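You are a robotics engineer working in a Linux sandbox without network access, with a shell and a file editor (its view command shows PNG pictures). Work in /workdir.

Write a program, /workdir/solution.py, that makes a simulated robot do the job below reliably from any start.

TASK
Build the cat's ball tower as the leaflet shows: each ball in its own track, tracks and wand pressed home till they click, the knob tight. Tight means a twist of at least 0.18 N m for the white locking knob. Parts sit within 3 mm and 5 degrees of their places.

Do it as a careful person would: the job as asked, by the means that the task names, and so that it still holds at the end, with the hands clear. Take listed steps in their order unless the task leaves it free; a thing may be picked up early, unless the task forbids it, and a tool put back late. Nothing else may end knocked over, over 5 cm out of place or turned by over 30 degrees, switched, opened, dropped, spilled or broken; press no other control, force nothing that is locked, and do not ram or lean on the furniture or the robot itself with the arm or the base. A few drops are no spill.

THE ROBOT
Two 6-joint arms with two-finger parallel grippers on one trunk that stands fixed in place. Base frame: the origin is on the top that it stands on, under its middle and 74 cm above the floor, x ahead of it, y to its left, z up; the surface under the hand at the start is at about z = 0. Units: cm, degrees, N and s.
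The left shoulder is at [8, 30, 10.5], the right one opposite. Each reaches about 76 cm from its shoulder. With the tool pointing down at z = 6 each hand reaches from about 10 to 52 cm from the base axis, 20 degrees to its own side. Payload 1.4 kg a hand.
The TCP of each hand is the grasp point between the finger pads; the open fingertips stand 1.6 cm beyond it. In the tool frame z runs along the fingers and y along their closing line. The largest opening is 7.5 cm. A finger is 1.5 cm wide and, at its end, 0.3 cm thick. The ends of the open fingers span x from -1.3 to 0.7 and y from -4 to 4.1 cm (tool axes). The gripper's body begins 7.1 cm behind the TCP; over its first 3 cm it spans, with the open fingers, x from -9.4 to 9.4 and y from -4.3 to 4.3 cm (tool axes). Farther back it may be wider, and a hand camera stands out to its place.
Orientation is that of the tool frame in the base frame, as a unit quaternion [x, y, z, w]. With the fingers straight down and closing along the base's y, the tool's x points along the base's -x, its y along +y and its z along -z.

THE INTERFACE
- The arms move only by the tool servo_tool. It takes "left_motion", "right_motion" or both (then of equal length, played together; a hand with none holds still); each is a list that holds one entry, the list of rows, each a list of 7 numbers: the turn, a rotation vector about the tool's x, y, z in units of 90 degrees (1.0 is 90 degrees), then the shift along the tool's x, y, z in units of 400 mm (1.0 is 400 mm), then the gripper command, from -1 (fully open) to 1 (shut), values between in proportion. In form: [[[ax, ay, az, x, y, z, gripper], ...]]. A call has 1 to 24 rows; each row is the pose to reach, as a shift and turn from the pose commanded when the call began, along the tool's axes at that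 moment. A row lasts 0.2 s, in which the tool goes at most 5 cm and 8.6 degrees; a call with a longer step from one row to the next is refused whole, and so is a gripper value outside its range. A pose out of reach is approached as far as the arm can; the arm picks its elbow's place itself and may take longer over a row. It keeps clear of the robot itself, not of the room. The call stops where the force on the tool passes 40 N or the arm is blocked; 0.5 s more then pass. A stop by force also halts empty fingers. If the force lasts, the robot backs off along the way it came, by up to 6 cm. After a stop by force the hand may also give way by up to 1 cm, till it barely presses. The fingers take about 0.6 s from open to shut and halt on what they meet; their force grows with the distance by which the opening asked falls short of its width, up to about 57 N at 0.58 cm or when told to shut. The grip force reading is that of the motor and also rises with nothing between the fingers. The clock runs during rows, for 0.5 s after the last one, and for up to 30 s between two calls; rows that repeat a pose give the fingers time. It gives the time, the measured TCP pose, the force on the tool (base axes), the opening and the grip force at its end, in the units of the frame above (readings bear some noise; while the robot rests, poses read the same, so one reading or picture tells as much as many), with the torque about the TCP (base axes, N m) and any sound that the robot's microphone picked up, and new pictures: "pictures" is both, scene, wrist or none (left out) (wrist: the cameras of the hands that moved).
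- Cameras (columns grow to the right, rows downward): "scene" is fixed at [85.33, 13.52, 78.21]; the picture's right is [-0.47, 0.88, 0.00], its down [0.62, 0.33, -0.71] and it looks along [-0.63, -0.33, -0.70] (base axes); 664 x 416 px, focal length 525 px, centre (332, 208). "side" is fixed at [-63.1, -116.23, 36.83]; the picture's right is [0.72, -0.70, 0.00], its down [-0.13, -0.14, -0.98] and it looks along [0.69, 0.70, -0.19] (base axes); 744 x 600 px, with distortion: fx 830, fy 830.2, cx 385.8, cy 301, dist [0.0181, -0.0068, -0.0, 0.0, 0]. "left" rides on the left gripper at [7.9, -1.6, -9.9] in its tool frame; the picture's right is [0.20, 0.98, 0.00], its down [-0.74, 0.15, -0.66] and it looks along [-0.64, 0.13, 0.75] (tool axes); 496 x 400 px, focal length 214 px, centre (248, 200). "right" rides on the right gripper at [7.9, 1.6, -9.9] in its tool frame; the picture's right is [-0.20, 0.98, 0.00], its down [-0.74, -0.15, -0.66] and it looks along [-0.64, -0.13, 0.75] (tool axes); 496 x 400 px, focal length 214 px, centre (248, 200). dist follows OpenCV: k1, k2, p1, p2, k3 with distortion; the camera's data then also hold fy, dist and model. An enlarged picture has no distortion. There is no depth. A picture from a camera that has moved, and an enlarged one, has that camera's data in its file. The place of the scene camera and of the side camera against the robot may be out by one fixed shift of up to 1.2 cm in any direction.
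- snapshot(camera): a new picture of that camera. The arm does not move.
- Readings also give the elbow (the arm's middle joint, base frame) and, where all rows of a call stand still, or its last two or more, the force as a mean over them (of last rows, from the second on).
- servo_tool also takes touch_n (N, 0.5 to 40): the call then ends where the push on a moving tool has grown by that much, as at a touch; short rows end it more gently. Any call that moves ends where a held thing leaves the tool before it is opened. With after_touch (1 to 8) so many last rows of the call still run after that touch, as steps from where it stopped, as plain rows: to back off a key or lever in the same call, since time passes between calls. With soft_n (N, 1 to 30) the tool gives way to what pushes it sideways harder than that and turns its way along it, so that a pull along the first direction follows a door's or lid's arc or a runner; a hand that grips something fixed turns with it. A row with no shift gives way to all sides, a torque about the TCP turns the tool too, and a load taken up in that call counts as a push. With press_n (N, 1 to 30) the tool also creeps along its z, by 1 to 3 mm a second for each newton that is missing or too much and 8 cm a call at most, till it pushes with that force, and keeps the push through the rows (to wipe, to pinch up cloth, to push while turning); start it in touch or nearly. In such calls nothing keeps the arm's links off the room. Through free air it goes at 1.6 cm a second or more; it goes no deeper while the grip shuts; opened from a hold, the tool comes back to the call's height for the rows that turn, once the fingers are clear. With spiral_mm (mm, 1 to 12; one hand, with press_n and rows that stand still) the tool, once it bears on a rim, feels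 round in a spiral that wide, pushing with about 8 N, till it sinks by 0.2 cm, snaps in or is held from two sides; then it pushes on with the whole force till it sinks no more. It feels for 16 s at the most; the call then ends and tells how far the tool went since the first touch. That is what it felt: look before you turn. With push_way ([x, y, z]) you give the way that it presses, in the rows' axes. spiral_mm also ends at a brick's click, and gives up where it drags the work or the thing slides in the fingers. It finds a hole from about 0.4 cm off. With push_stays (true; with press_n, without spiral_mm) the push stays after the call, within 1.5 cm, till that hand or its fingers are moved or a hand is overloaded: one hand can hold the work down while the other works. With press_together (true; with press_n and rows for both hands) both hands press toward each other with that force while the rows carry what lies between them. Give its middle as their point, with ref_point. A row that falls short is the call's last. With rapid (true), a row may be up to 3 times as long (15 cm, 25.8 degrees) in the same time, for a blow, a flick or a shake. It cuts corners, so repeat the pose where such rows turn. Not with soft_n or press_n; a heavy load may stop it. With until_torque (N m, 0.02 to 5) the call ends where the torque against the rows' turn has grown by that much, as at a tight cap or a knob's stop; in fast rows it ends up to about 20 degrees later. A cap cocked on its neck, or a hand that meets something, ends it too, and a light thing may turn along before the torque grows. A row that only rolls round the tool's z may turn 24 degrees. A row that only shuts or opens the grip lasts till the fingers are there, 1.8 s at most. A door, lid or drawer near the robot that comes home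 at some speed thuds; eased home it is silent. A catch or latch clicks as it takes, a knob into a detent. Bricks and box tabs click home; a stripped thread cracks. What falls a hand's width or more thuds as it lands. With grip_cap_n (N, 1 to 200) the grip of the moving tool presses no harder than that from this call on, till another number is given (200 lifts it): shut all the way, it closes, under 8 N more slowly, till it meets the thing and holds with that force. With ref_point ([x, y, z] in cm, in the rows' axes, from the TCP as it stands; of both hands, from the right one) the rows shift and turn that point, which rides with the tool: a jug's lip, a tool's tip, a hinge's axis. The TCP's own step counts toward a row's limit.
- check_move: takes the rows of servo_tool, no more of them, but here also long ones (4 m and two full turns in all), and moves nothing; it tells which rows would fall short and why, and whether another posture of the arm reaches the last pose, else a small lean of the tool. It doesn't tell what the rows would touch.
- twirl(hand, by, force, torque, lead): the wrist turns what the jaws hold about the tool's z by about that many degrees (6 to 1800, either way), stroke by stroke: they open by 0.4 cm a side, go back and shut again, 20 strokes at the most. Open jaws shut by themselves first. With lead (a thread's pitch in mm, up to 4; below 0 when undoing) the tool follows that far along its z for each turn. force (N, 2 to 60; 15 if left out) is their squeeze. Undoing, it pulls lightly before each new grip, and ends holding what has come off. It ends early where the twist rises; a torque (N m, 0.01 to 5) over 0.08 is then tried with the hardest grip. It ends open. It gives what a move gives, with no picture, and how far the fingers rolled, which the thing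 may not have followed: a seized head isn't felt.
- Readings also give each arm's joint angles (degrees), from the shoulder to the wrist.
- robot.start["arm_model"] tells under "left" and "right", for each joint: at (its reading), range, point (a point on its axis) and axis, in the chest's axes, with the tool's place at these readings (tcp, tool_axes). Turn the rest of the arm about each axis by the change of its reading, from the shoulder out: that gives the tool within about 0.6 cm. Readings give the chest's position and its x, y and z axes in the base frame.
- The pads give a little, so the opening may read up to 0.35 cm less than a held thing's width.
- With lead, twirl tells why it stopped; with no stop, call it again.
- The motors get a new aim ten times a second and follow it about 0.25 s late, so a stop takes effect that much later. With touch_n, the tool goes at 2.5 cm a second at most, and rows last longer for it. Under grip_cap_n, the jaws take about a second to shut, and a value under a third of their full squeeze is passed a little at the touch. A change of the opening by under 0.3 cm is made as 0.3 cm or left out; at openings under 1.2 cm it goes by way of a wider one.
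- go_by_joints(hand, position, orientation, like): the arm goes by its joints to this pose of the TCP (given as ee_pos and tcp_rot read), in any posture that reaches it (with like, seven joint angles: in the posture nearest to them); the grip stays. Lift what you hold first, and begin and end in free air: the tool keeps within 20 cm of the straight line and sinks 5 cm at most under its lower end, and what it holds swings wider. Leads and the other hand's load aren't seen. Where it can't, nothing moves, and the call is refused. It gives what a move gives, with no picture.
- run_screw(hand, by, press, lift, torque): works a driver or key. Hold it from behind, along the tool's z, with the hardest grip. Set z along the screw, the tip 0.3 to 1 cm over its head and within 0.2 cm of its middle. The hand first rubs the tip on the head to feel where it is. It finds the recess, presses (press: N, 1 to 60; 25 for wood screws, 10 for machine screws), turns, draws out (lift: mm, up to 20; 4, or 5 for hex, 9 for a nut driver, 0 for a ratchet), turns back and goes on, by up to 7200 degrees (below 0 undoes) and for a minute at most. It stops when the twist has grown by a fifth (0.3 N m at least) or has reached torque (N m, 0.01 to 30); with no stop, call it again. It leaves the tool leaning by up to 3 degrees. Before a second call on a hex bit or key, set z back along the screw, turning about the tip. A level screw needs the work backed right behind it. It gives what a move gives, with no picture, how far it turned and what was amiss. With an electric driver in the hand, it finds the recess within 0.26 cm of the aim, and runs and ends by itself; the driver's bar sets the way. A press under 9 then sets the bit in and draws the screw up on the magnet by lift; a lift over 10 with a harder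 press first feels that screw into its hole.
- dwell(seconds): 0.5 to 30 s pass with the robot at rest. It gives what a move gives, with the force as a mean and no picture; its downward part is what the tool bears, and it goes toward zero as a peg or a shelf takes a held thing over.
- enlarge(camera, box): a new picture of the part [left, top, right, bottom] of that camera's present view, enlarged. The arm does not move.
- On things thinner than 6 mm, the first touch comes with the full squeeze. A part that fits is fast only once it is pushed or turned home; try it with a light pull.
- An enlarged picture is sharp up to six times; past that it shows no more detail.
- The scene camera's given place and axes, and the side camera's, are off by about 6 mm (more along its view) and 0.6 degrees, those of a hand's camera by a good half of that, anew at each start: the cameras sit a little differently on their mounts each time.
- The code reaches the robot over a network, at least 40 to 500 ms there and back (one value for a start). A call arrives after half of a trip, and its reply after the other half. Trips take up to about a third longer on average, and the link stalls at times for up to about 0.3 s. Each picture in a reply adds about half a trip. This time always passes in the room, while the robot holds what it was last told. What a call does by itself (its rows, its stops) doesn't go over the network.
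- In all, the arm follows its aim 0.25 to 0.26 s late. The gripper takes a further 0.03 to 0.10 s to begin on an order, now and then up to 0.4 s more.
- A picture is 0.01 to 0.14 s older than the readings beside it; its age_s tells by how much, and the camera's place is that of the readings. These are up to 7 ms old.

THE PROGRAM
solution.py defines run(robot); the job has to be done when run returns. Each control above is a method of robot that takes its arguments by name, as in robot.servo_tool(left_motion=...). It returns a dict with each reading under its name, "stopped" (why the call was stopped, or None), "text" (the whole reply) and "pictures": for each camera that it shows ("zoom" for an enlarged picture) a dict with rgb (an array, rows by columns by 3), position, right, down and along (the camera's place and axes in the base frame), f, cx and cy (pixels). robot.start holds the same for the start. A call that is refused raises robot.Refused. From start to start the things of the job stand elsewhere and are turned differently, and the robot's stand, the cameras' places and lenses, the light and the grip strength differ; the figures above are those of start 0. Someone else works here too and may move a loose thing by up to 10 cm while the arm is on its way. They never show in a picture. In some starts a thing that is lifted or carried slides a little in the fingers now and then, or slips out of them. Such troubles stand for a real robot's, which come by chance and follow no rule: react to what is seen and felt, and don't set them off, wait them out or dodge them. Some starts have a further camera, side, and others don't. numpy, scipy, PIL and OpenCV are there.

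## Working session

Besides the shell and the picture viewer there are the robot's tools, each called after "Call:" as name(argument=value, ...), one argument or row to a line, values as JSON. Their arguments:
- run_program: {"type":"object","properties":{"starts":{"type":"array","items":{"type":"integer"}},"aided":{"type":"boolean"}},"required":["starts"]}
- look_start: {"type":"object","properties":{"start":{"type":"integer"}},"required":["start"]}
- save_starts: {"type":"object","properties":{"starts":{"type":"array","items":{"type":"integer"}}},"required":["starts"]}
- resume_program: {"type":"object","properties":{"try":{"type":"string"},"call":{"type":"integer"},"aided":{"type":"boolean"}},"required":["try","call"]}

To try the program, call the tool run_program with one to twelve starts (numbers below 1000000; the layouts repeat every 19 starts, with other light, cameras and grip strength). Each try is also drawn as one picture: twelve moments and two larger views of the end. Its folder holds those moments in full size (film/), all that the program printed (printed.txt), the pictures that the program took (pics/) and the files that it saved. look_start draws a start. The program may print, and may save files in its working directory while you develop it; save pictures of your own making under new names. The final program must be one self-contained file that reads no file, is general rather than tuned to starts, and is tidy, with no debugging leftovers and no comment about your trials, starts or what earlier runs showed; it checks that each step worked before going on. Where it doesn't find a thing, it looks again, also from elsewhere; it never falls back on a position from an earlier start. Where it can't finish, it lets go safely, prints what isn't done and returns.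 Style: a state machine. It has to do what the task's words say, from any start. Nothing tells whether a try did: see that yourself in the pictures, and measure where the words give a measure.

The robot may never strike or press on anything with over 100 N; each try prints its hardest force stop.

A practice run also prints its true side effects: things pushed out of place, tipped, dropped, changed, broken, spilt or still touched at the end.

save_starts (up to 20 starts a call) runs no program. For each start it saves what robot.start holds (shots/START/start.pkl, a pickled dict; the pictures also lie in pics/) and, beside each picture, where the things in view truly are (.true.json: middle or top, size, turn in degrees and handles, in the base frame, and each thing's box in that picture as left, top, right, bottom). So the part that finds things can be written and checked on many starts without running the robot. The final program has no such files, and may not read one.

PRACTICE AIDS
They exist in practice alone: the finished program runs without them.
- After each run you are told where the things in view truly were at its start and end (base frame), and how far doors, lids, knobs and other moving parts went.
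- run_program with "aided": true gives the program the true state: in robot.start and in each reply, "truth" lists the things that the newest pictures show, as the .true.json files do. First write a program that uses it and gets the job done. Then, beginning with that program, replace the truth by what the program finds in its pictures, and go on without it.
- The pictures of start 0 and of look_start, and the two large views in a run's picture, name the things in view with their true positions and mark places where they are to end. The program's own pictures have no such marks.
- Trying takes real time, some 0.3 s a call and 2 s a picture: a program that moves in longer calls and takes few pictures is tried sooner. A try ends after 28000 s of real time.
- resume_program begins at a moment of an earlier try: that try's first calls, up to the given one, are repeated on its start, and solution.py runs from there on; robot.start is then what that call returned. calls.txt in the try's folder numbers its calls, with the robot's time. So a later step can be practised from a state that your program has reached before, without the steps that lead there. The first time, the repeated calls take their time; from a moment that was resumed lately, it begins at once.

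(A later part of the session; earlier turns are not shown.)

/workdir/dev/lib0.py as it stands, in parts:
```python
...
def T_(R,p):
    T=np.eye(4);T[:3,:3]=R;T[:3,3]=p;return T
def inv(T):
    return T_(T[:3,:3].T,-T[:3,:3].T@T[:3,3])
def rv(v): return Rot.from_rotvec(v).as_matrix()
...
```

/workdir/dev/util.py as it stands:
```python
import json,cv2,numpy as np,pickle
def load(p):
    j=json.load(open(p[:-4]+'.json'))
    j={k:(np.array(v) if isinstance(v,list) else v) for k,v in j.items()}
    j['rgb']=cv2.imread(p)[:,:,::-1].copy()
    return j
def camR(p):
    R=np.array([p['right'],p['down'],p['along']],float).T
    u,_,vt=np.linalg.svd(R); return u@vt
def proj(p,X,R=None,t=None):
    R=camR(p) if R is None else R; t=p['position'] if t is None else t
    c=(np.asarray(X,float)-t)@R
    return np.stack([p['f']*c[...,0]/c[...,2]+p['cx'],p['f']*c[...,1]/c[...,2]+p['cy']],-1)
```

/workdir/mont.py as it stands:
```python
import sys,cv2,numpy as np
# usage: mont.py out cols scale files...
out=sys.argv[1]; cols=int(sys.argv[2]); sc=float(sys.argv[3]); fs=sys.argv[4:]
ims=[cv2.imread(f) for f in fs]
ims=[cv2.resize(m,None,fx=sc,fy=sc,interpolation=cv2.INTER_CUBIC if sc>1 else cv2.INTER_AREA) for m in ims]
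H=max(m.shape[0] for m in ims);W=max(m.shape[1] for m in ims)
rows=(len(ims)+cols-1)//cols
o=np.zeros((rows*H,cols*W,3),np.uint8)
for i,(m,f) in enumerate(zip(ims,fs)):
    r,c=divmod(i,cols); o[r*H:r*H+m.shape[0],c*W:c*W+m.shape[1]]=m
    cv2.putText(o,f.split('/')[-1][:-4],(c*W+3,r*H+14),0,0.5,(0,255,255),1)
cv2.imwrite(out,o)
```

Call:
run_program(
  starts=[18,37],
  aided=true,
)

```text
start 18: the program ran to its end; ended at 111 s after 101 calls; force stops 0; side effects: none; picture: runs/004_start18/film.png
truly, at the start (base frame, cm): purple track foot middle [29.8, -23.1, 3.0], turned 140.0 degrees; yellow track ball middle [19.9, -51.5, 2.2], turned -101.0 degrees; pink track ball middle [18.4, -59.4, 2.2], turned -101.0 degrees; green track ball middle [21.5, -43.7, 2.2], turned -101.0 degrees; blue track cover middle [35.5, 10.8, 1.3], turned -101.0 degrees; teal track middle [21.1, 3.9, 3.2], turned -101.0 degrees; orange track middle [34.1, -49.2, 4.1], turned -101.0 degrees; white locking knob middle [27.2, -61.1, 1.7], turned -101.0 degrees; red teaser wand middle [36.4, -63.5, 5.2], turned -101.0 degrees; purple t-shirt middle [59.2, 23.8, 4.4], its own corners (two of the hem, then the upper outer ends) [[49.8, 23.0, 0.3], [60.2, 25.6, 0.2], [51.1, 10.9, 1.2], [52.3, 29.7, 0.1]], the middle of its top edge [70.2, 20.6, 0.5], 12% lying open; grey ball tray middle [29.2, -53.4, 0.9], turned -101.0 degrees; white track tray middle [26.7, 6.4, 0.6], turned -101.0 degrees
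truly, at the end (base frame, cm): purple track foot middle [21.3, -23.2, 3.0], turned 141.0 degrees; yellow track ball middle [19.9, -51.5, 2.2], turned -101.0 degrees; pink track ball middle [18.4, -59.4, 2.2], turned -101.0 degrees; green track ball middle [21.5, -43.7, 2.2], turned -101.0 degrees; blue track cover middle [35.5, 10.8, 1.3], turned -101.0 degrees; teal track middle [21.1, 3.9, 3.2], turned -101.0 degrees; orange track middle [34.1, -49.2, 4.1], turned -101.0 degrees; white locking knob middle [27.2, -61.1, 1.7], turned -101.0 degrees; red teaser wand middle [36.4, -63.5, 5.2], turned -101.0 degrees; purple t-shirt middle [59.2, 23.8, 4.4], its own corners (two of the hem, then the upper outer ends) [[49.8, 23.0, 0.3], [60.2, 25.6, 0.2], [51.1, 10.9, 1.2], [52.3, 29.7, 0.1]], the middle of its top edge [70.2, 20.6, 0.5], 12% lying open; grey ball tray middle [29.2, -53.4, 0.9], turned -101.0 degrees; white track tray middle [26.7, 6.4, 0.6], turned -101.0 degrees; ball tower leaflet middle [57.7, -27.2, 13.3], turned -88.0 degrees
] meas-cmd [-0.65  0.11 -0.95] [-1.   -0.89  0.73] F [-1.9, 2.9, -1.1] M [-0.04, 0.02, -0.09] gap 7.5 0.0
69 (array([ 27.5, -44.7,  13. ]), 25, 0, 0) t 83.4 p [ 26.32 -44.31  11.98] q [-35.1 -17.3 120.9  53.1  89.7  -1.4] meas-cmd [-1.17  0.38 -1.02] [0.73 1.62 0.55] F [4.0, 1.3, 3.0] M [-0.01, 0.12, -0.12] gap 7.5 0.0
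72 (array([ 31.6, -47.5,  16. ]), 8, 0, 0) t 85.7 p [ 31.33 -47.73  14.84] q [-34.9   7.8  90.   71.2  89.9  -1.2] meas-cmd [-0.29 -0.22 -1.16] [-1.68 -2.4   0.7 ] F [-3.7, 2.9, -3.8] M [-0.06, -0.03, -0.09] gap 7.5 0.0
73 (array([ 25.5, -58.6,  16. ]), 8, 0, 0) t 87.6 p [ 25.08 -58.43  14.86] q [-56.   17.5  78.1  75.6  90.   -1.2] meas-cmd [-0.43  0.19 -1.14] [-0.77 -0.26  0.86] F [-3.5, 6.0, -4.4] M [0.01, -0.06, -0.11] gap 7.5 0.0
76 (array([ 25.5, -58.6,   9. ]), 0, 0, 0) t 90.2 p [ 24.96 -58.46   8.64] q [-56.2  24.9  82.8  71.6  90.1  -1.2] meas-cmd [-0.55  0.16 -0.36] [-0.67 -0.29  0.78] F [1.4, 0.0, 2.7] M [0.05, 0.07, -0.05] gap 7.5 0.0
79 (array([ 22.7, -54.5,   9. ]), 25, 0, 0) t 92.9 p [ 21.79 -54.06   7.84] q [-56.8  -7.  122.3  41.9  89.5  -1.8] meas-cmd [-0.9   0.43 -1.16] [1.55 1.44 0.73] F [3.2, -2.2, 2.4] M [0.02, 0.1, -0.12] gap 7.5 0.1
84 (array([ 25.5, -58.6,  16. ]), 8, 0, 0) t 96.3 p [ 25.69 -59.76  14.99] q [-56.5  17.2  78.2  72.1  89.6  -1.5] meas-cmd [ 0.18 -1.14 -1.01] [-3.6  -2.67  0.73] F [-2.8, 4.9, -2.9] M [-0.03, -0.08, -0.06] gap 7.5 0.2
85 (array([ 19.3, -41.7,  16. ]), 8, 0, 0) t 98.6 p [ 18.62 -42.38  15.1 ] q [-44.3 -19.2 113.6  76.4  89.4  -2.7] meas-cmd [-0.63 -0.67 -0.9 ] [-0.74 -0.92 -0.14] F [0.6, -3.3, 3.8] M [-0.05, -0.07, -0.07] gap 7.5 0.1
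88 (array([ 19.3, -41.7,   9. ]), 0, 0, 0) t 100.9 p [ 18.08 -41.62   8.52] q [-43.6 -12.5 124.8  67.9  89.5  -2.7] meas-cmd [-1.17  0.09 -0.48] [ 0.54 -0.2   0.6 ] F [-0.5, -0.9, 2.6] M [0.06, 0.02, -0.03] gap 7.5 0.1
91 (array([ 15.5, -38.4,   9. ]), 25, 0, 0) t 103.1 p [ 17.19 -40.81   8.23] q [-43.7 -22.7 131.6  64.   89.5  -2.8] meas-cmd [ 1.69 -2.41 -0.77] [11.92 13.3   0.56] F [1.2, -1.3, 2.6] M [0.08, 0.01, 0.0] gap 7.5 0.1
94 (array([ 19.3, -41.7,  16. ]), 8, 0, 0) t 105.5 p [ 23.   -45.78  12.5 ] q [-42.7   6.9  98.9  80.9  89.6  -2.5] meas-cmd [ 3.75 -4.07 -3.5 ] [10.02 10.62  1.28] F [-2.7, 1.2, -2.8] M [0.04, -0.11, 0.05] gap 7.5 0.1
95 (array([ 20, -30,  16]), 5, 0, 0) t 107.8 p [ 24.25 -36.82  14.24] q [-22.6   1.6 101.6  87.   84.3 -12.2] meas-cmd [ 4.25 -6.82 -1.76] [  8.99  12.91 -10.52] F [5.4, -2.4, 2.5] M [-0.11, 0.03, -0.08] gap 7.5 0.0

start 37: the program ran to its end; ended at 101 s after 101 calls; force stops 0; side effects: none; picture: runs/004_start37/film.png
truly, at the start (base frame, cm): purple track foot middle [29.8, -23.1, 3.0], turned 140.0 degrees; yellow track ball middle [19.9, -51.5, 2.2], turned -101.0 degrees; pink track ball middle [18.4, -59.4, 2.2], turned -101.0 degrees; green track ball middle [21.5, -43.7, 2.2], turned -101.0 degrees; blue track cover middle [35.5, 10.8, 1.3], turned -101.0 degrees; teal track middle [21.1, 3.9, 3.2], turned -101.0 degrees; orange track middle [34.1, -49.2, 4.1], turned -101.0 degrees; white locking knob middle [27.2, -61.1, 1.7], turned -101.0 degrees; red teaser wand middle [36.4, -63.5, 5.2], turned -101.0 degrees; purple t-shirt middle [59.2, 23.8, 4.4], its own corners (two of the hem, then the upper outer ends) [[49.8, 23.0, 0.3], [60.2, 25.6, 0.2], [51.1, 10.9, 1.2], [52.3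, 29.7, 0.1]], the middle of its top edge [70.2, 20.6, 0.5], 12% lying open; grey ball tray middle [29.2, -53.4, 0.9], turned -101.0 degrees; white track tray middle [26.7, 6.4, 0.6], turned -101.0 degrees; orange storey tray middle [55.0, 25.4, -27.9], turned -90.0 degrees
truly, at the end (base frame, cm): purple track foot middle [29.8, -23.1, 3.0], turned 140.0 degrees; yellow track ball middle [19.9, -51.5, 2.2], turned -101.0 degrees; pink track ball middle [18.4, -59.4, 2.2], turned -101.0 degrees; green track ball middle [21.5, -43.7, 2.2], turned -101.0 degrees; blue track cover middle [35.5, 10.8, 1.3], turned -101.0 degrees; teal track middle [21.1, 3.9, 3.2], turned -101.0 degrees; orange track middle [34.1, -49.2, 4.1], turned -101.0 degrees; white locking knob middle [27.2, -61.1, 1.7], turned -101.0 degrees; red teaser wand middle [36.4, -63.5, 5.2], turned -101.0 degrees; purple t-shirt middle [59.2, 23.8, 4.4], its own corners (two of the hem, then the upper outer ends) [[49.8, 23.0, 0.3], [60.2, 25.6, 0.2], [51.1, 10.9, 1.2], [52.3, 29.7, 0.1]], the middle of its top edge [70.2, 20.6, 0.5], 12% lying open; grey ball tray middle [29.2, -53.4, 0.9], turned -101.0 degrees; white track tray middle [26.7, 6.4, 0.6], turned -101.0 degrees; ball tower leaflet middle [57.7, -27.2, 13.3], turned -88.0 degrees; orange storey tray middle [55.0, 25.4, -27.9], turned -90.0 degrees; white button tray middle [55.0, -29.8, -14.4], turned -90.0 degrees
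.2] meas-cmd [-0.79  0.29 -1.  ] [-1.03 -1.    1.07] F [-1.4, 1.4, -0.9] M [-0.08, -0.02, -0.09] gap 7.5 0.0
69 (array([ 27.5, -44.7,  13. ]), 25, 0, 0) t 76.6 p [ 26.17 -44.37  11.99] q [-35.4 -17.7 121.2  52.9  89.6  -2. ] meas-cmd [-1.32  0.32 -1.01] [0.44 1.38 0.98] F [3.3, 0.9, 3.4] M [0.0, 0.08, -0.09] gap 7.5 0.0
72 (array([ 31.6, -47.5,  16. ]), 8, 0, 0) t 78.8 p [ 31.27 -47.9   14.49] q [-35.2   7.9  90.7  70.5  89.7  -1.9] meas-cmd [-0.35 -0.39 -1.51] [-1.7  -2.38  1.04] F [-4.2, 3.3, -3.5] M [-0.05, -0.04, -0.06] gap 7.5 0.1
73 (array([ 25.5, -58.6,  16. ]), 8, 0, 0) t 80.8 p [ 24.84 -58.24  14.88] q [-56.1  16.7  79.   75.3  89.9  -1.9] meas-cmd [-0.67  0.38 -1.12] [-0.8  -0.48  1.49] F [-4.8, 8.3, -5.3] M [-0.05, -0.03, -0.07] gap 7.5 0.1
76 (array([ 25.5, -58.6,   9. ]), 0, 0, 0) t 82.8 p [ 24.94 -58.41   8.64] q [-56.2  25.   82.7  71.8  89.9  -1.9] meas-cmd [-0.57  0.21 -0.36] [-0.32 -0.35  1.44] F [0.9, -0.2, 2.8] M [0.01, 0.07, -0.06] gap 7.5 0.1
79 (array([ 22.7, -54.5,   9. ]), 25, 0, 0) t 85.3 p [ 21.59 -54.09   7.73] q [-57.2  -7.1 122.6  41.7  89.1  -2.4] meas-cmd [-1.1   0.4  -1.27] [1.71 1.38 1.02] F [4.4, -2.3, 3.4] M [0.07, 0.07, -0.11] gap 7.5 0.1
84 (array([ 25.5, -58.6,  16. ]), 8, 0, 0) t 88.2 p [ 25.56 -59.77  14.69] q [-56.8  17.   79.   71.5  89.2  -2.1] meas-cmd [ 0.05 -1.15 -1.31] [-3.41 -2.76  1.1 ] F [-3.4, 5.1, -3.0] M [-0.03, -0.04, -0.03] gap 7.5 0.0
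85 (array([ 19.3, -41.7,  16. ]), 8, 0, 0) t 90.4 p [ 18.56 -42.34  15.01] q [-44.6 -19.8 114.2  76.   89.1  -3.1] meas-cmd [-0.69 -0.63 -0.99] [-0.7  -1.43 -0.03] F [0.8, -2.5, 3.5] M [-0.03, -0.08, -0.12] gap 7.5 0.1
88 (array([ 19.3, -41.7,   9. ]), 0, 0, 0) t 92.5 p [ 17.93 -41.45   8.26] q [-43.7 -13.1 125.7  67.4  89.3  -3.2] meas-cmd [-1.32  0.26 -0.74] [ 0.56 -0.46  0.94] F [-0.8, -2.3, 2.0] M [0.1, -0.01, 0.01] gap 7.5 0.1
91 (array([ 15.5, -38.4,   9. ]), 25, 0, 0) t 94.4 p [ 17.11 -40.81   8.15] q [-44.  -22.3 131.5  64.1  89.2  -3.7] meas-cmd [ 1.61 -2.4  -0.85] [12.26 13.59  1.19] F [3.4, -0.4, 3.2] M [0.07, 0.05, -0.11] gap 7.5 0.0
94 (array([ 19.3, -41.7,  16. ]), 8, 0, 0) t 96.5 p [ 22.89 -46.    12.31] q [-43.    7.4  98.8  80.9  89.7  -3.4] meas-cmd [ 3.64 -4.29 -3.69] [10.36 10.99  1.88] F [-2.7, 1.6, -2.3] M [0.03, -0.1, 0.06] gap 7.5 0.0
95 (array([ 20, -30,  16]), 5, 0, 0) t 98.6 p [ 24.12 -36.99  14.03] q [-23.    2.1 101.8  87.   84.3 -13.2] meas-cmd [ 4.12 -6.99 -1.97] [  9.19  13.61 -10.05] F [4.6, -2.7, 3.3] M [-0.12, 0.01, -0.08] gap 7.5 0.0
```

```bash
cd /workdir; ls runs; ls runs/004*; python3 mont.py /tmp/a.png 4 1 $(ls runs/004_start18/pics/*zoom.png | sed -n '14,29p');  python3 mont.py /tmp/b.png 3 .9 $(ls runs/004_start18/pics/*zoom.png | sed -n '30,40p')
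```

```text
002_start18
003_start18
004_start18
004_start37
runs/004_start18:
calls.txt
film
film.png
log.pkl
pics
printed.txt
solution.py

runs/004_start37:
calls.txt
film
film.png
log.pkl
pics
printed.txt
solution.py
```

View /tmp/a.png

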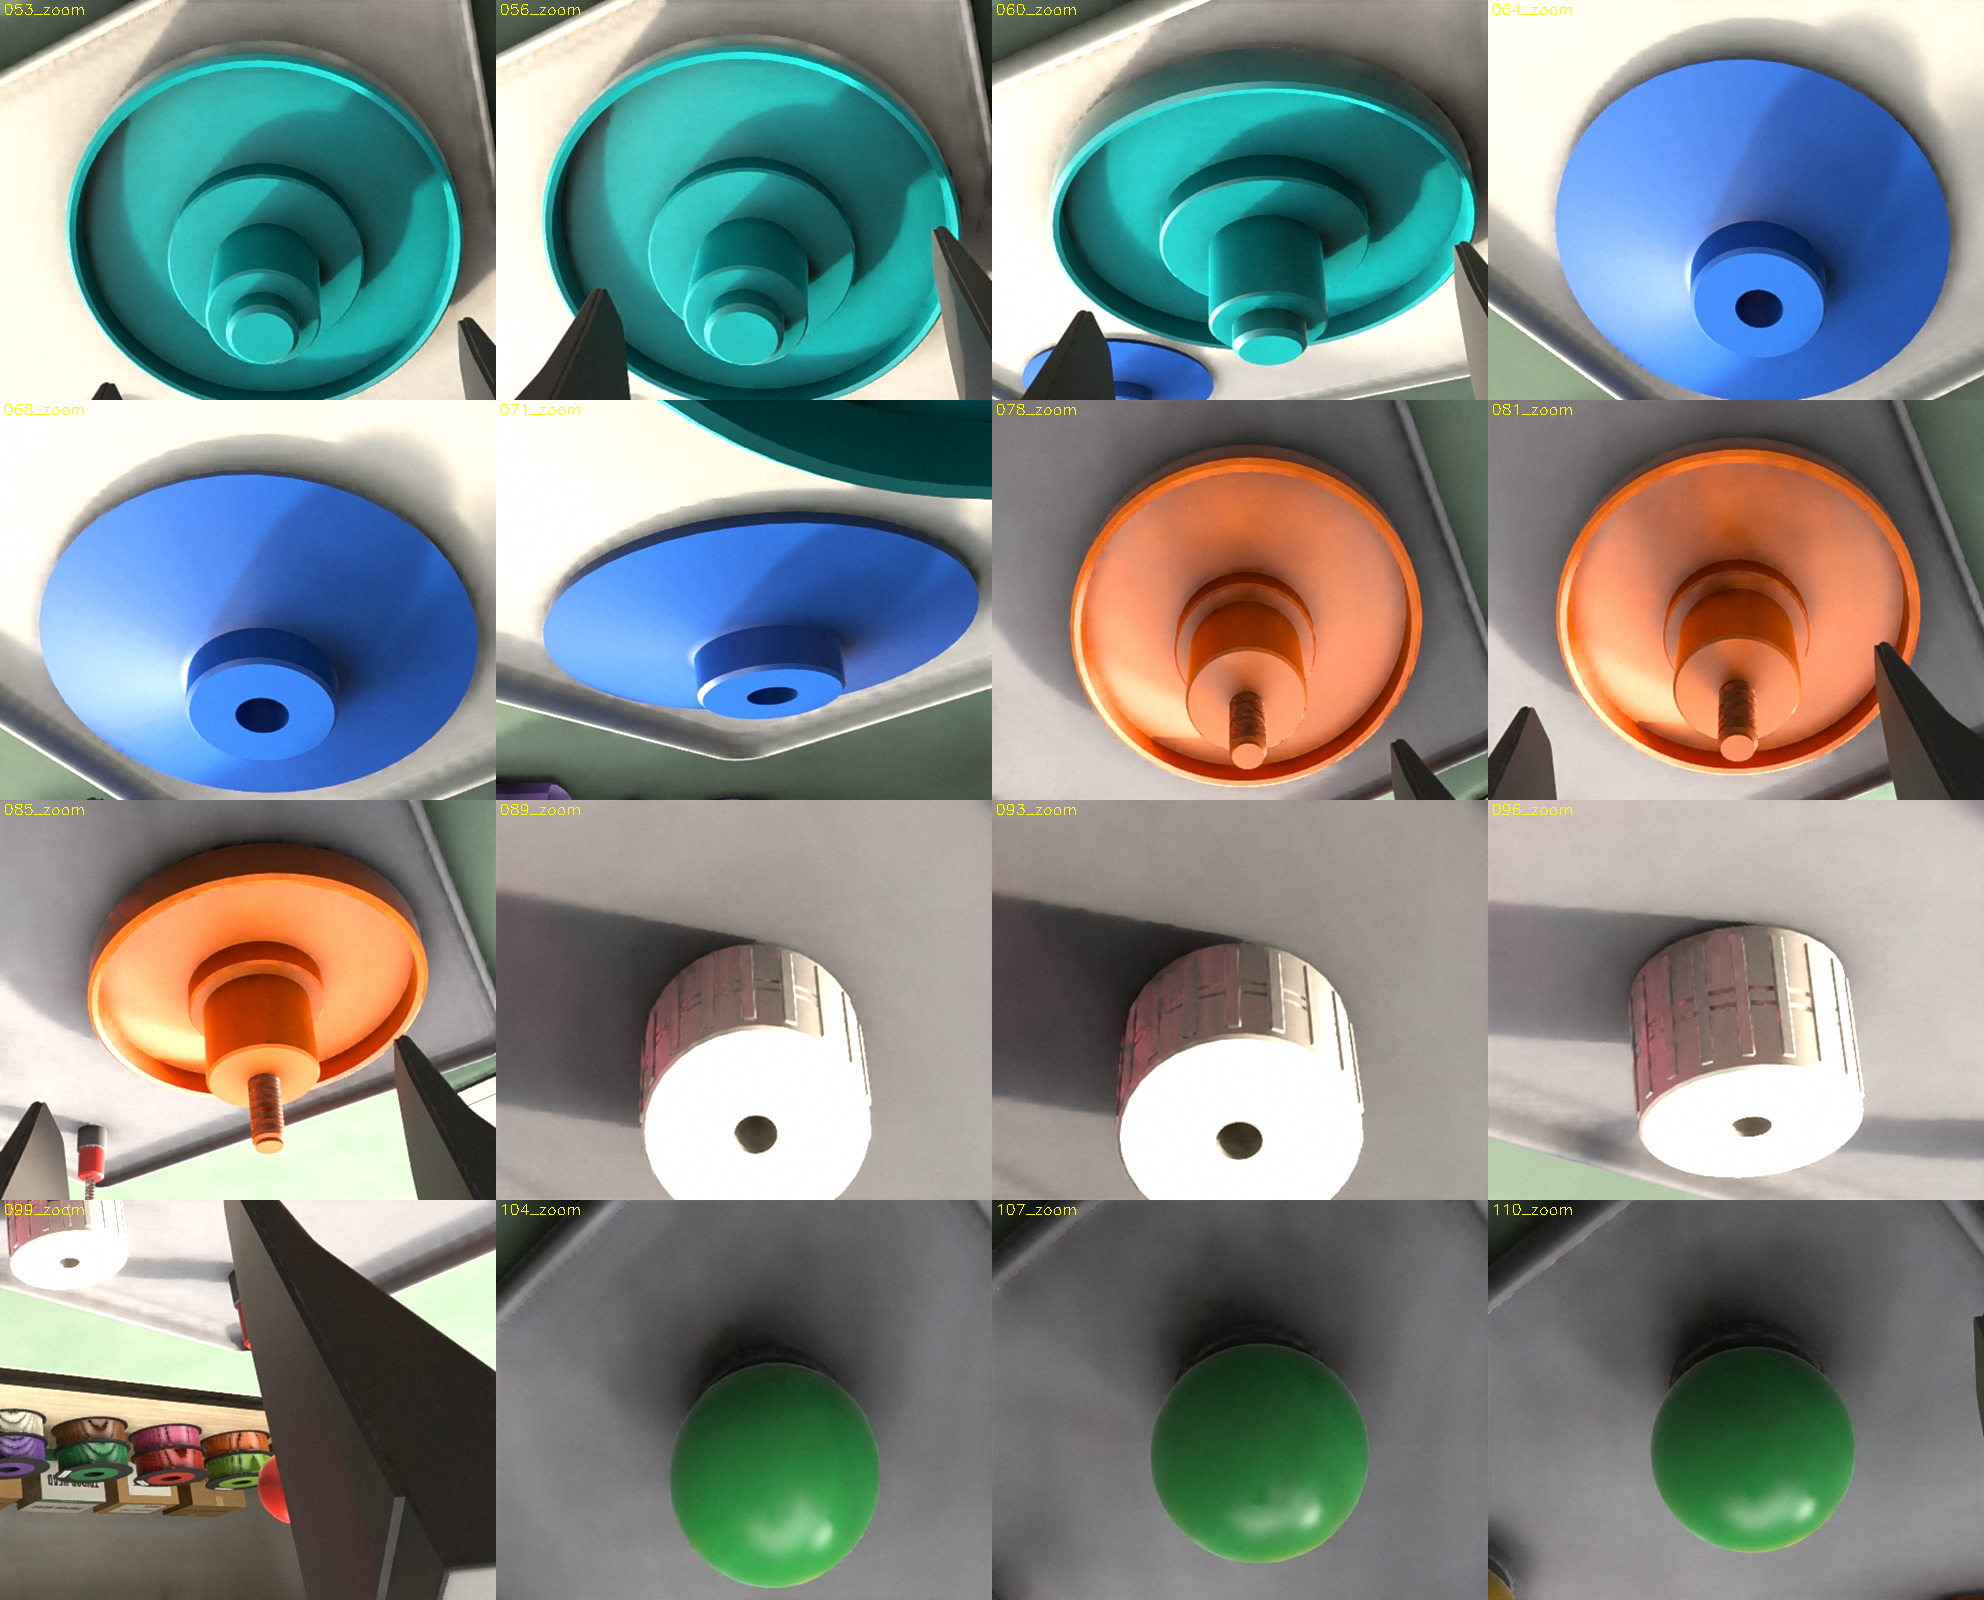

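View /tmp/b.png

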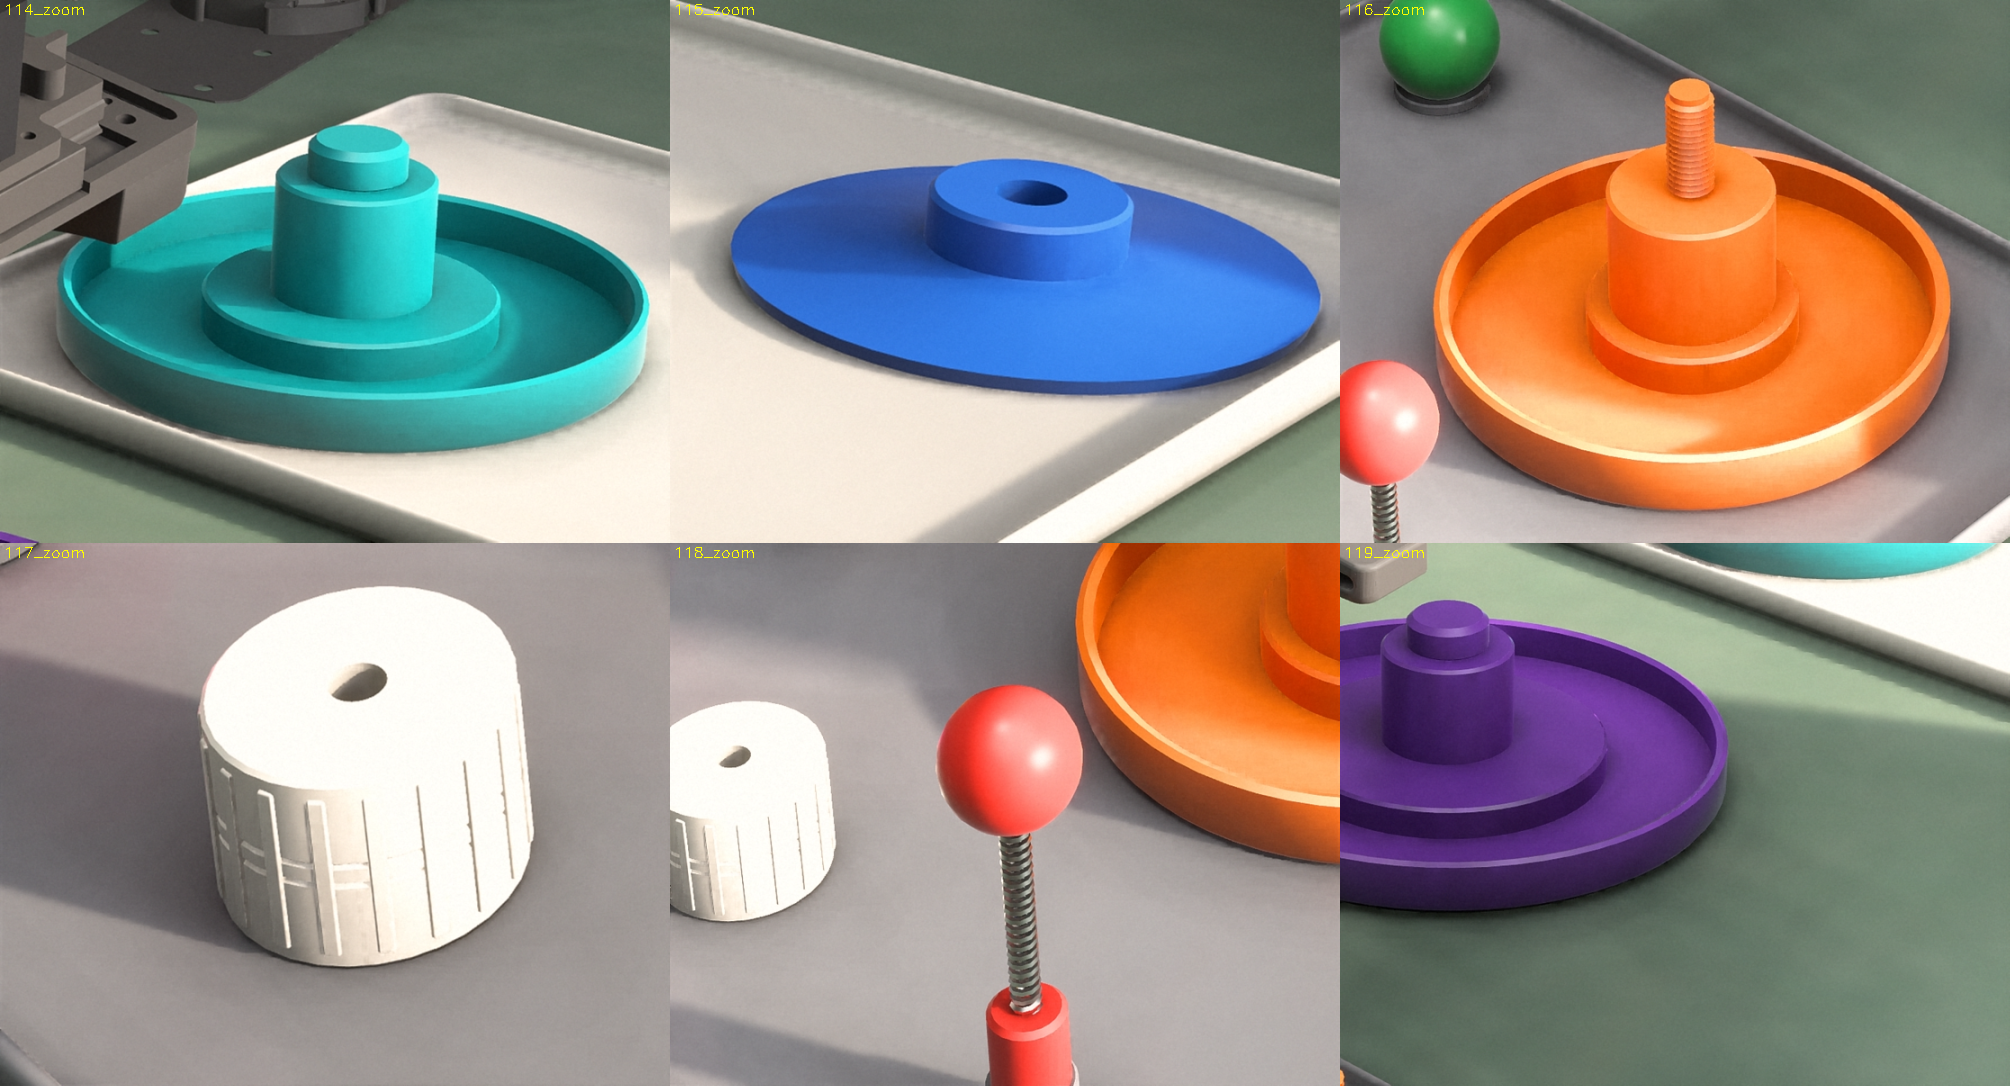

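```bash
cd /workdir; python3 -c "
import pickle
L=pickle.load(open('runs/004_start18/log.pkl','rb'))
for l in L:
    if l['name']=='servo_tool':
        t=[x for x in l['rep']['text'].split('\n') if not x.startswith(('left_','right_','chest','clock','right joints'))]
        if t: print(l['n'],t)
print(L[3]['rep'])
print(L[0]['rep'].keys())
"; ls runs/004_start18/pics | head -20
```

```text
30 ['right hand out of reach, approached as far as the arm can: row 3 (row 3: joint 4 at its end (1 is at the shoulder); short by 1.8 cm and 1.0 degrees)']
91 ["right hand out of reach, approached as far as the arm can: row 2 (row 2: the arm would meet the robot's body; short by 0.5 cm and 3.0 degrees)"]
95 ['right hand out of reach, approached as far as the arm can: row 7 (row 7: joint 4 at its end (1 is at the shoulder); short by 1.4 cm and 5.0 degrees)']
{'stopped': None, 'text': 'taken', 'taken': '', 'truth': [{'name': 'purple track foot', 'centre': [29.8, -23.1, 3.0], 'size': [17.7, 17.7, 5.9], 'yaw': 140.0, 'tilt': 0, 'foot_top_z': [0.0, 5.9]}, {'name': 'yellow track ball', 'centre': [19.9, -51.5, 2.2], 'size': [3.5, 3.5, 3.5], 'yaw': -101.0, 'tilt': 0, 'foot_top_z': [0.4, 3.9]}, {'name': 'pink track ball', 'centre': [18.4, -59.4, 2.2], 'size': [3.5, 3.5, 3.5], 'yaw': -101.0, 'tilt': 0, 'foot_top_z': [0.4, 3.9]}, {'name': 'green track ball', 'centre': [21.5, -43.7, 2.2], 'size': [3.5, 3.5, 3.5], 'yaw': -101.0, 'tilt': 0, 'foot_top_z': [0.4, 3.9]}, {'name': 'blue track cover', 'centre': [35.5, 10.8, 1.3], 'size': [10.4, 10.4, 1.8], 'yaw': -101.0, 'tilt': 0, 'foot_top_z': [0.4, 2.2]}, {'name': 'teal track', 'centre': [21.1, 3.9, 3.2], 'size': [15.3, 15.3, 5.6], 'yaw': -101.0, 'tilt': 0, 'foot_top_z': [0.4, 6.0]}, {'name': 'orange track', 'centre': [34.1, -49.2, 4.1], 'size': [12.9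, 12.9, 7.4], 'yaw': -101.0, 'tilt': 0, 'foot_top_z': [0.4, 7.8]}, {'name': 'white locking knob', 'centre': [27.2, -61.1, 1.7], 'size': [3.4, 3.4, 2.5], 'yaw': -101.0, 'tilt': 0, 'foot_top_z': [0.4, 2.9]}, {'name': 'red teaser wand', 'centre': [36.4, -63.5, 5.2], 'size': [2.4, 2.4, 9.0], 'yaw': -101.0, 'tilt': 0, 'foot_top_z': [0.7, 9.7]}, {'name': 'purple t-shirt', 'centre': [59.2, 23.8, 4.4], 'corners': [[65.5, 31.3, 6.1], [50.2, 30.9, 0.3], [52.7, 9.0, 0.7], [67.6, 13.7, 0.2]], 'top_z': 14.4, 'own_corners': [[49.8, 23.0, 0.3], [60.2, 25.6, 0.2], [51.1, 10.9, 1.2], [52.3, 29.7, 0.1]], 'lies_open': 0.12, 'neck': [70.2, 20.6, 0.5]}, {'name': 'white track tray', 'centre': [26.7, 6.4, 0.6], 'size': [26.0, 28.5, 1.2], 'yaw': -101.0, 'tilt': 0, 'foot_top_z': [0.0, 1.2]}, {'name': 'ball tower leaflet', 'centre': [57.7, -27.2, 13.3], 'size': [42.0, 19.3, 26.5], 'yaw': -88.0, 'tilt': 0, 'foot_top_z': [0.0, 26.5]}, {'name': 'grey ball tray', 'centre': [29.2, -53.4, 0.9], 'size': [26.0, 28.5, 1.7], 'yaw': -101.0, 'tilt': 0, 'foot_top_z': [0.0, 1.7]}]}
dict_keys(['stopped', 'text', 'clock', 'left_ee_pos', 'left_tcp_rot', 'left_ft_force', 'left_moment', 'left_finger_gap', 'left_grasp_force', 'left_joint angles', 'left_elbow', 'right_ee_pos', 'right_tcp_rot', 'right_ft_force', 'right_moment', 'right_finger_gap', 'right_grasp_force', 'right_joint angles', 'right_elbow', "right joints allow a turn about the tool's z of", 'chest position', 'chest axes', 'truth'])
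000_left.json
000_left.png
000_right.json
000_right.png
000_scene.json
000_scene.png
000_side.json
000_side.png
005_right.json
005_right.png
006_zoom.json
006_zoom.png
009_right.json
009_right.png
010_zoom.json
010_zoom.png
012_right.json
012_right.png
013_zoom.json
013_zoom.png
```

```bash
cd /workdir/dev; cat > fit0.py <<'EOF'
from util import *
from lib0 import rv,logR,T_,inv
from scipy.optimize import least_squares
def track(R,Hr,w,hf,Rp,hp,Rh,Hh,Rg,Ht,c,cg):
    return [(R,0),(R,Hr-c),(R-c,Hr),(R-w+c,Hr),(R-w,Hr-c),(R-w,hf),(Rp,hf),(Rp,hp-c),(Rp-c,hp),(Rh,hp),(Rh,Hh-c),(Rh-c,Hh),(Rg,Hh),(Rg,Ht-cg),(Rg-cg,Ht)]
def cover(R,h0,Rh,h1,H,c,Ri):
    return [(R,0),(R,h0),(Rh,h1),(Rh,H-c),(Rh-c,H),(Ri,H)]
def knob(R,H,c,Ri):
    return [(R,0),(R,H-c),(R-c,H),(Ri,H)]
def model(prof,C,step=.35):
    prof=np.array(prof); idx=[];ang=[]
    for i,(r,z) in enumerate(prof):
        n=int(np.clip(2*np.pi*r/step,24,90)); idx+= [i]*n; ang+=list((np.arange(n)+.37*i)*2*np.pi/n)
    idx=np.array(idx);ang=np.array(ang)
    X=pts(prof,idx,ang)
    rr=prof[::-1,0]+np.arange(len(prof))*1e-6; zz=prof[::-1,1]
    d=C-X; d/=np.linalg.norm(d,axis=1)[:,None]
    s=np.geomspace(.04,18,50)
    Y=X[:,None]+d[:,None]*s[None,:,None]
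    ry=np.hypot(Y[...,0],Y[...,1])
    top=np.minimum(np.interp(ry+.005,rr,zz,right=-9),np.interp(ry-.005,rr,zz,right=-9))
    vis=~(Y[...,2]<top-.005).any(1)
    return idx[vis],ang[vis]
def pts(prof,idx,ang):
    p=np.asarray(prof)[idx]; return np.c_[p[:,0]*np.cos(ang),p[:,0]*np.sin(ang),p[:,1]]
def P(p,T,X):
    c=X@T[:3,:3].T+T[:3,3]
    return np.c_[p['f']*c[:,0]/c[:,2]+p['cx'],p['f']*c[:,1]/c[:,2]+p['cy']]
def pert(T,x): return T_(T[:3,:3]@rv([x[3],x[4],0]),T[:3,3]+x[:3])
def search(im,u,n,w):
    s=np.arange(-w,w+.01,.5)
    g=(u[:,None]+n[:,None]*s[None,:,None]-OFF).astype(np.float32)
    v=cv2.remap(im,g[...,0],g[...,1],cv2.INTER_CUBIC,borderMode=cv2.BORDER_REPLICATE)
    m=np.linalg.norm(v[:,2:]-v[:,:-2],axis=2); s=s[1:-1]
    pk=(m[:,1:-1]>=m[:,:-2])&(m[:,1:-1]>m[:,2:])
    sc=pk*np.sqrt(np.minimum(m[:,1:-1],40))*np.exp(-.5*(s[1:-1]/(w*.45))**2)
    k=sc.argmax(1)+1; i=np.arange(len(u))
    a,b,c=m[i,k-1],m[i,k],m[i,k+1]
    d=s[k]+.25*(a-c)/np.minimum(a-2*b+c,-1e-6)
    ok=(sc.max(1)>0)&(b>3)&(u[:,0]>3)&(u[:,1]>3)&(u[:,0]<im.shape[1]-3)&(u[:,1]<im.shape[0]-3)
    return np.clip(d,-w,w),ok*np.minimum(b/15,1)
OFF=0.5
def match(p,prof,T,w,im):
    idx,ang=model(prof,inv(T)[:3,3])
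    u=P(p,T,pts(prof,idx,ang)); t=P(p,T,pts(prof,idx,ang+.01))-u; t/=np.linalg.norm(t,axis=1)[:,None]
    n=np.c_[t[:,1],-t[:,0]]
    d,wt=search(im,u,n,w); k=wt>0
    return idx[k],ang[k],(u+n*d[:,None])[k],n[k],wt[k]
def fit(p,prof,T,ws=(16,12,8,6,4,3,3)):
    for w in ws:
        im=cv2.GaussianBlur(p['rgb'].astype(np.float32),(0,0),max(.6,w/7))
        for it in range(2):
            idx,ang,q,n,wt=match(p,prof,T,w,im); X=pts(prof,idx,ang)
            f=lambda x:((P(p,pert(T,x),X)-q)*n).sum(1)*wt
            r=least_squares(f,np.zeros(5),loss='cauchy',f_scale=w/6,x_scale=[1,1,1,.1,.1]); T=pert(T,r.x)
    return T,np.median(abs(r.fun/wt)),len(wt)
HUE={'purple':(125,150),'teal':(80,98),'blue':(103,122),'orange':(4,18)}
def coarse(p,prof,T,col):
    hsv=cv2.cvtColor(cv2.GaussianBlur(p['rgb'],(0,0),1),cv2.COLOR_RGB2HSV)
    m=((hsv[...,0]>=HUE[col][0])&(hsv[...,0]<=HUE[col][1])&(hsv[...,1]>55)&(hsv[...,2]>25)).astype(np.uint8)
    m=cv2.morphologyEx(m,cv2.MORPH_OPEN,np.ones((3,3)))
    cs,_=cv2.findContours(m,cv2.RETR_EXTERNAL,cv2.CHAIN_APPROX_NONE)
    c=max(cs,key=cv2.contourArea)[:,0].astype(float)
    c=c[(c[:,0]>2)&(c[:,1]>2)&(c[:,0]<m.shape[1]-3)&(c[:,1]<m.shape[0]-3)][::4]+.5
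    prof=np.array(prof); idx=np.repeat(np.arange(len(prof)),60); ang=np.tile(np.arange(60)*np.pi/30,len(prof)); X=pts(prof,idx,ang)
    a=np.arange(90)*np.pi/45; N=np.c_[np.cos(a),np.sin(a)]
    def f(x):
        hh=(P(p,pert(T,np.r_[x,0,0]),X)@N.T).max(0)
        return (c@N.T-hh).max(1)
    x=np.zeros(3)
    for s in(30,6,2): x=least_squares(f,x,loss='cauchy',f_scale=s).x
    return pert(T,np.r_[x,0,0])
def gridfit(p,prof,T,col):
    im=cv2.GaussianBlur(p['rgb'].astype(np.float32),(0,0),1.)
    T=coarse(p,prof,T,col); best=None
    for a,b in[(0,0),(.06,0),(-.06,0),(0,.06),(0,-.06)]:
        T1=coarse(p,prof,pert(T,[0,0,0,a,b]),col)
        T1,_,_=fit(p,prof,T1,(10,7,5,3))
        idx,ang,q,n,wt=match(p,prof,T1,3,im)
        sc=(wt*np.exp(-.5*(((P(p,T1,pts(prof,idx,ang))-q)*n).sum(1)/.7)**2)).sum()
        if best is None or sc>best[0]: best=(sc,T1)
    return best[1]
def draw(p,prof,T,s=2):
    im=cv2.resize(p['rgb'],None,fx=s,fy=s,interpolation=cv2.INTER_CUBIC)
    idx,ang=model(prof,inv(T)[:3,3],.5)
    for q in P(p,T,pts(prof,idx,ang)):
        x,y=((q-OFF+.5)*s).astype(int)
        if 0<=x<im.shape[1] and 0<=y<im.shape[0]: im[y,x]=(255,255,0)
    return im
EOF
cat > ba0.py <<'EOF'
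from fit0 import *
import glob,sys
G={'purple':(track,[8.85,1.8,.3,.55,4.9,1.5,2,4.9,1.2,5.9,.08,.15],0),
'teal':(track,[7.65,1.55,.3,.3,3.7,1.2,2,4.6,1.2,5.6,.08,.15],.4),
'orange':(track,[6.45,1.55,.3,.3,2.5,1.2,2,4.6,.55,7.4,.08,.12],.4),
'blue':(cover,[5.2,.2,1.75,.85,1.8,.08,.6],.4)}
views={k:[] for k in G}
for run in('004_start18','004_start37'):
    L=pickle.load(open(f'../runs/{run}/log.pkl','rb')); fs=sorted(glob.glob(f'../runs/{run}/pics/*zoom.png'))
    E=[l for l in L if l['name']=='enlarge']
    for l,f in zip(E,fs):
        col=l['tag'].split()[0]
        if col not in G or l['args']['camera']=='side': continue
        tr=[t for t in L[l['n']-2]['rep']['truth'] if t['name']==l['tag']][0]
        p=load(f); O=T_(np.eye(3),[*tr['centre'][:2],G[col][2]])
        T0=inv(T_(camR(p),p['position']))@O
        T=gridfit(p,G[col][0](*G[col][1]),T0,col)
        views[col].append(dict(p=p,T=T,T0=T0,O=O,l=l,run=run,f=f))
for col,(fn,g,z0) in G.items():
    V=views[col]; g=np.array(g,float)
    for w in(5,4,3,3,2.5,2.5,2.5):
        M=[match(v['p'],fn(*g),v['T'],w,cv2.GaussianBlur(v['p']['rgb'].astype(np.float32),(0,0),.6)) for v in V]
        ng=len(g)-1
        def f(x):
            pr=fn(g[0],*(g[1:]+x[:ng]))
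            return np.concatenate([((P(v['p'],pert(v['T'],x[ng+5*i:ng+5*i+5]),pts(pr,m[0],m[1]))-m[2])*m[3]).sum(1)*m[4] for i,(v,m) in enumerate(zip(V,M))])
        r=least_squares(f,np.zeros(ng+5*len(V)),loss='cauchy',f_scale=.5,max_nfev=8,x_scale='jac')
        g[1:]+=r.x[:ng]
        for i,v in enumerate(V): v['T']=pert(v['T'],r.x[ng+5*i:ng+5*i+5])
    print(col,g.round(3).tolist(),np.median(abs(r.fun)))
    for v in V:
        v['im']=draw(v['p'],fn(*g),v['T'])
        Rc=camR(v['p']); print(v['run'],v['l']['n'],v['l']['state']['right_joint angles'],'dpos',Rc@(v['T'][:3,3]-v['T0'][:3,3]),'axis',np.degrees(Rc@v['T'][:3,2])[:2])
ims=[views['purple'][0]['im'],views['teal'][2]['im'],views['orange'][2]['im'],views['blue'][1]['im']]
cv2.imwrite('/tmp/a.png',np.vstack([np.hstack(ims[:2]),np.hstack(ims[2:])])[:,:,::-1])
for c in views:
    for v in views[c]: v.pop('im'); v['p'].pop('rgb')
pickle.dump(views,open('views.pkl','wb'))
EOF
time python3 ba0.py
```

```text
purple [8.85, 1.49, 0.432, 0.371, 5.014, 1.324, 2.071, 4.522, 1.276, 5.505, 0.091, 0.189] 0.2066008811561085
004_start18 5 [18.2, -2.4, 0.0, 101.6, 80.6, 89.3, -0.4] dpos [-0.62  0.31  0.61] axis [ 0.57 -1.52]
004_start18 8 [18.2, -2.4, 0.0, 111.5, 71.6, 89.3, -0.3] dpos [-1.23  0.89 -0.77] axis [ 0.9  -0.07]
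004_start18 11 [10.9, -8.9, 0.0, 109.2, 80.9, 89.3, 48.4] dpos [-0.04  0.5   0.3 ] axis [ 3.46 -0.06]
004_start18 14 [29.0, -8.6, 0.0, 107.0, 81.4, 89.3, -48.4] dpos [-0.43  0.12  0.61] axis [ 0.9  -1.41]
004_start18 17 [20.7, -23.3, 0.0, 116.8, 67.5, 89.2, -1.4] dpos [-0.01  0.46  0.36] axis [ 3.04 -1.01]
004_start18 20 [20.6, -39.9, 0.0, 134.8, 52.1, 89.4, -0.4] dpos [-0.29  0.2   0.46] axis [ 0.51 -2.39]
004_start18 23 [46.5, 3.2, 0.0, 97.7, 80.4, 103.7, 8.1] dpos [-0.96  0.21  0.51] axis [ 1.25 -1.24]
004_start18 26 [-13.3, -5.6, 0.0, 105.6, 82.2, 77.1, -9.4] dpos [-0.15  0.43  0.96] axis [-0.17 -1.68]
004_start18 29 [23.2, -11.2, 0.0, 108.9, 82.0, 88.6, -0.9] dpos [-0.53  0.38  0.63] axis [ 2.33 -1.44]
004_start18 32 [19.4, -2.8, 0.0, 95.3, 86.6, 89.4, -0.5] dpos [-0.58  0.4   0.71] axis [ 0.68 -1.52]
004_start18 35 [19.2, -12.6, 0.0, 95.2, 83.6, 89.4, -0.5] dpos [-0.39  0.51  0.67] axis [ 1.   -1.59]
004_start18 38 [18.0, 9.7, 0.0, 98.8, 80.7, 89.5, -0.4] dpos [-0.53  0.34  0.75] axis [1.13 0.89]
004_start18 41 [19.0, -4.0, 0.0, 104.7, 79.5, 89.4, -0.4] dpos [-0.51  0.43  0.7 ] axis [ 0.53 -1.61]
004_start37 5 [17.9, -2.5, 0.0, 101.6, 80.6, 89.2, -0.7] dpos [-0.6   0.06  0.85] axis [ 0.68 -1.39]
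004_start37 8 [18.1, -2.2, 0.0, 110.7, 72.0, 89.4, -0.6] dpos [-0.52 -0.01  0.79] axis [ 0.54 -1.43]
004_start37 11 [11.3, -8.8, 0.0, 108.9, 81.0, 89.5, 48.7] dpos [-0.68  0.32  1.  ] axis [ 0.54 -1.4 ]
004_start37 14 [29.2, -9.3, 0.0, 107.2, 81.4, 89.3, -48.4] dpos [-0.29 -0.06  0.76] axis [ 0.9  -1.42]
004_start37 17 [20.7, -23.2, 0.0, 116.6, 67.5, 89.2, -1.9] dpos [-0.53 -0.02  0.72] axis [ 0.53 -1.66]
004_start37 20 [20.6, -39.7, 0.0, 135.0, 51.7, 89.4, -0.8] dpos [-0.55 -0.04  0.61] axis [ 0.59 -1.69]
004_start37 23 [46.2, 3.0, 0.0, 97.4, 80.4, 103.5, 7.7] dpos [-1.02 -0.04  0.66] axis [ 1.18 -1.19]
004_start37 26 [-13.2, -6.3, 0.0, 106.3, 82.0, 76.5, -9.7] dpos [-0.28 -0.03  1.17] axis [ 0.1  -1.57]
004_start37 29 [22.9, -11.1, 0.0, 108.5, 82.1, 88.6, -1.3] dpos [-0.73 -0.05  0.83] axis [ 0.8  -1.36]
004_start37 32 [19.7, -3.1, 0.0, 95.7, 86.9, 89.3, -0.9] dpos [-0.61 -0.05  0.88] axis [ 0.76 -1.42]
004_start37 35 [19.5, -13.2, 0.0, 95.6, 83.5, 89.3, -0.9] dpos [-0.54  0.17  0.83] axis [ 0.54 -1.65]
004_start37 38 [18.6, 9.3, 0.0, 99.8, 80.1, 89.5, -0.7] dpos [-0.59 -0.2   0.87] axis [ 0.8  -1.23]
004_start37 41 [19.7, -4.4, 0.0, 105.7, 78.9, 89.4, -0.6] dpos [-0.55  0.03  0.86] axis [ 0.55 -1.49]
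teal [7.65, 1.438, 0.355, 0.222, 3.882, 1.239, 2.112, 4.439, 1.296, 5.392, 0.137, 0.2] 0.1940807698937243
004_start18 44 [68.9, 14.8, 0.0, 81.3, 76.4, 89.5, 1.2] dpos [-0.63  0.07  0.38] axis [ 1.79 -1.25]
004_start18 47 [68.9, 22.3, 0.0, 81.2, 76.5, 89.5, 1.2] dpos [-0.44 -0.17  0.39] axis [ 1.86 -1.11]
004_start18 50 [69.3, -10.6, 0.0, 118.6, 49.0, 90.4, 1.5] dpos [-0.58  0.11  0.37] axis [ 1.78 -1.26]
004_start37 44 [69.5, 14.3, 0.0, 83.1, 75.4, 89.7, 1.3] dpos [-0.44 -0.14  0.64] axis [ 1.91 -1.16]
004_start37 47 [69.6, 21.8, 0.0, 83.1, 75.5, 89.7, 1.3] dpos [-0.32 -0.28  0.69] axis [ 1.87 -1.04]
004_start37 50 [69.9, -11.0, 0.0, 119.2, 48.0, 90.3, 1.5] dpos [-0.42 -0.16  0.58] axis [ 2.02 -1.23]
orange [6.45, 1.426, 0.365, 0.192, 2.542, 1.107, 2.027, 4.564, 0.561, 7.147, 0.158, 0.059] 0.26177943860534536
004_start18 65 [-34.4, 10.7, 0.0, 87.7, 73.4, 90.3, -0.8] dpos [0.07 0.09 0.42] axis [-1.12 -0.95]
004_start18 68 [-34.5, 15.5, 0.0, 87.8, 75.4, 90.3, -0.9] dpos [-0.09  0.08  0.37] axis [-0.91 -1.02]
004_start18 71 [-35.1, -17.3, 0.0, 120.9, 53.1, 89.7, -1.4] dpos [0.11 0.08 0.36] axis [-1.08 -0.93]
004_start37 65 [-34.3, 10.1, 0.0, 88.3, 73.3, 90.3, -1.2] dpos [-0.17 -0.04  0.68] axis [-0.9  -0.87]
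004_start37 68 [-34.4, 14.9, 0.0, 88.6, 75.1, 90.3, -1.2] dpos [-0.3  -0.08  0.65] axis [-0.7  -0.92]
004_start37 71 [-35.4, -17.7, 0.0, 121.2, 52.9, 89.6, -2.0] dpos [-0.19 -0.05  0.58] axis [-0.94 -0.99]
blue [5.2, 0.235, 1.698, 0.619, 1.739, 0.001, 0.625] 0.1517928943273757
004_start18 54 [57.1, 25.0, 0.0, 69.6, 58.1, 90.5, 1.4] dpos [-0.29  0.17  0.16] axis [ 1.25 -1.6 ]
004_start18 57 [57.1, 32.8, 0.0, 69.6, 57.1, 90.5, 1.4] dpos [-0.18 -0.02  0.19] axis [ 1.31 -1.61]
004_start18 60 [57.1, 3.9, 0.0, 118.6, 15.3, 90.6, 1.6] dpos [-0.17  0.14  0.25] axis [ 1.03 -1.53]
004_start37 54 [57.5, 24.8, 0.0, 70.2, 57.5, 90.4, 1.4] dpos [-0.18 -0.15  0.35] axis [ 1.5  -1.56]
004_start37 57 [57.5, 32.6, 0.0, 70.3, 56.4, 90.4, 1.4] dpos [-0.1  -0.28  0.4 ] axis [ 1.53 -1.56]
004_start37 60 [57.6, 4.0, 0.0, 119.2, 13.4, 90.5, 1.6] dpos [-0.11 -0.2   0.37] axis [ 1.38 -1.64]
real	0m51.468s
user	1m6.719s
sys	0m1.204s
```

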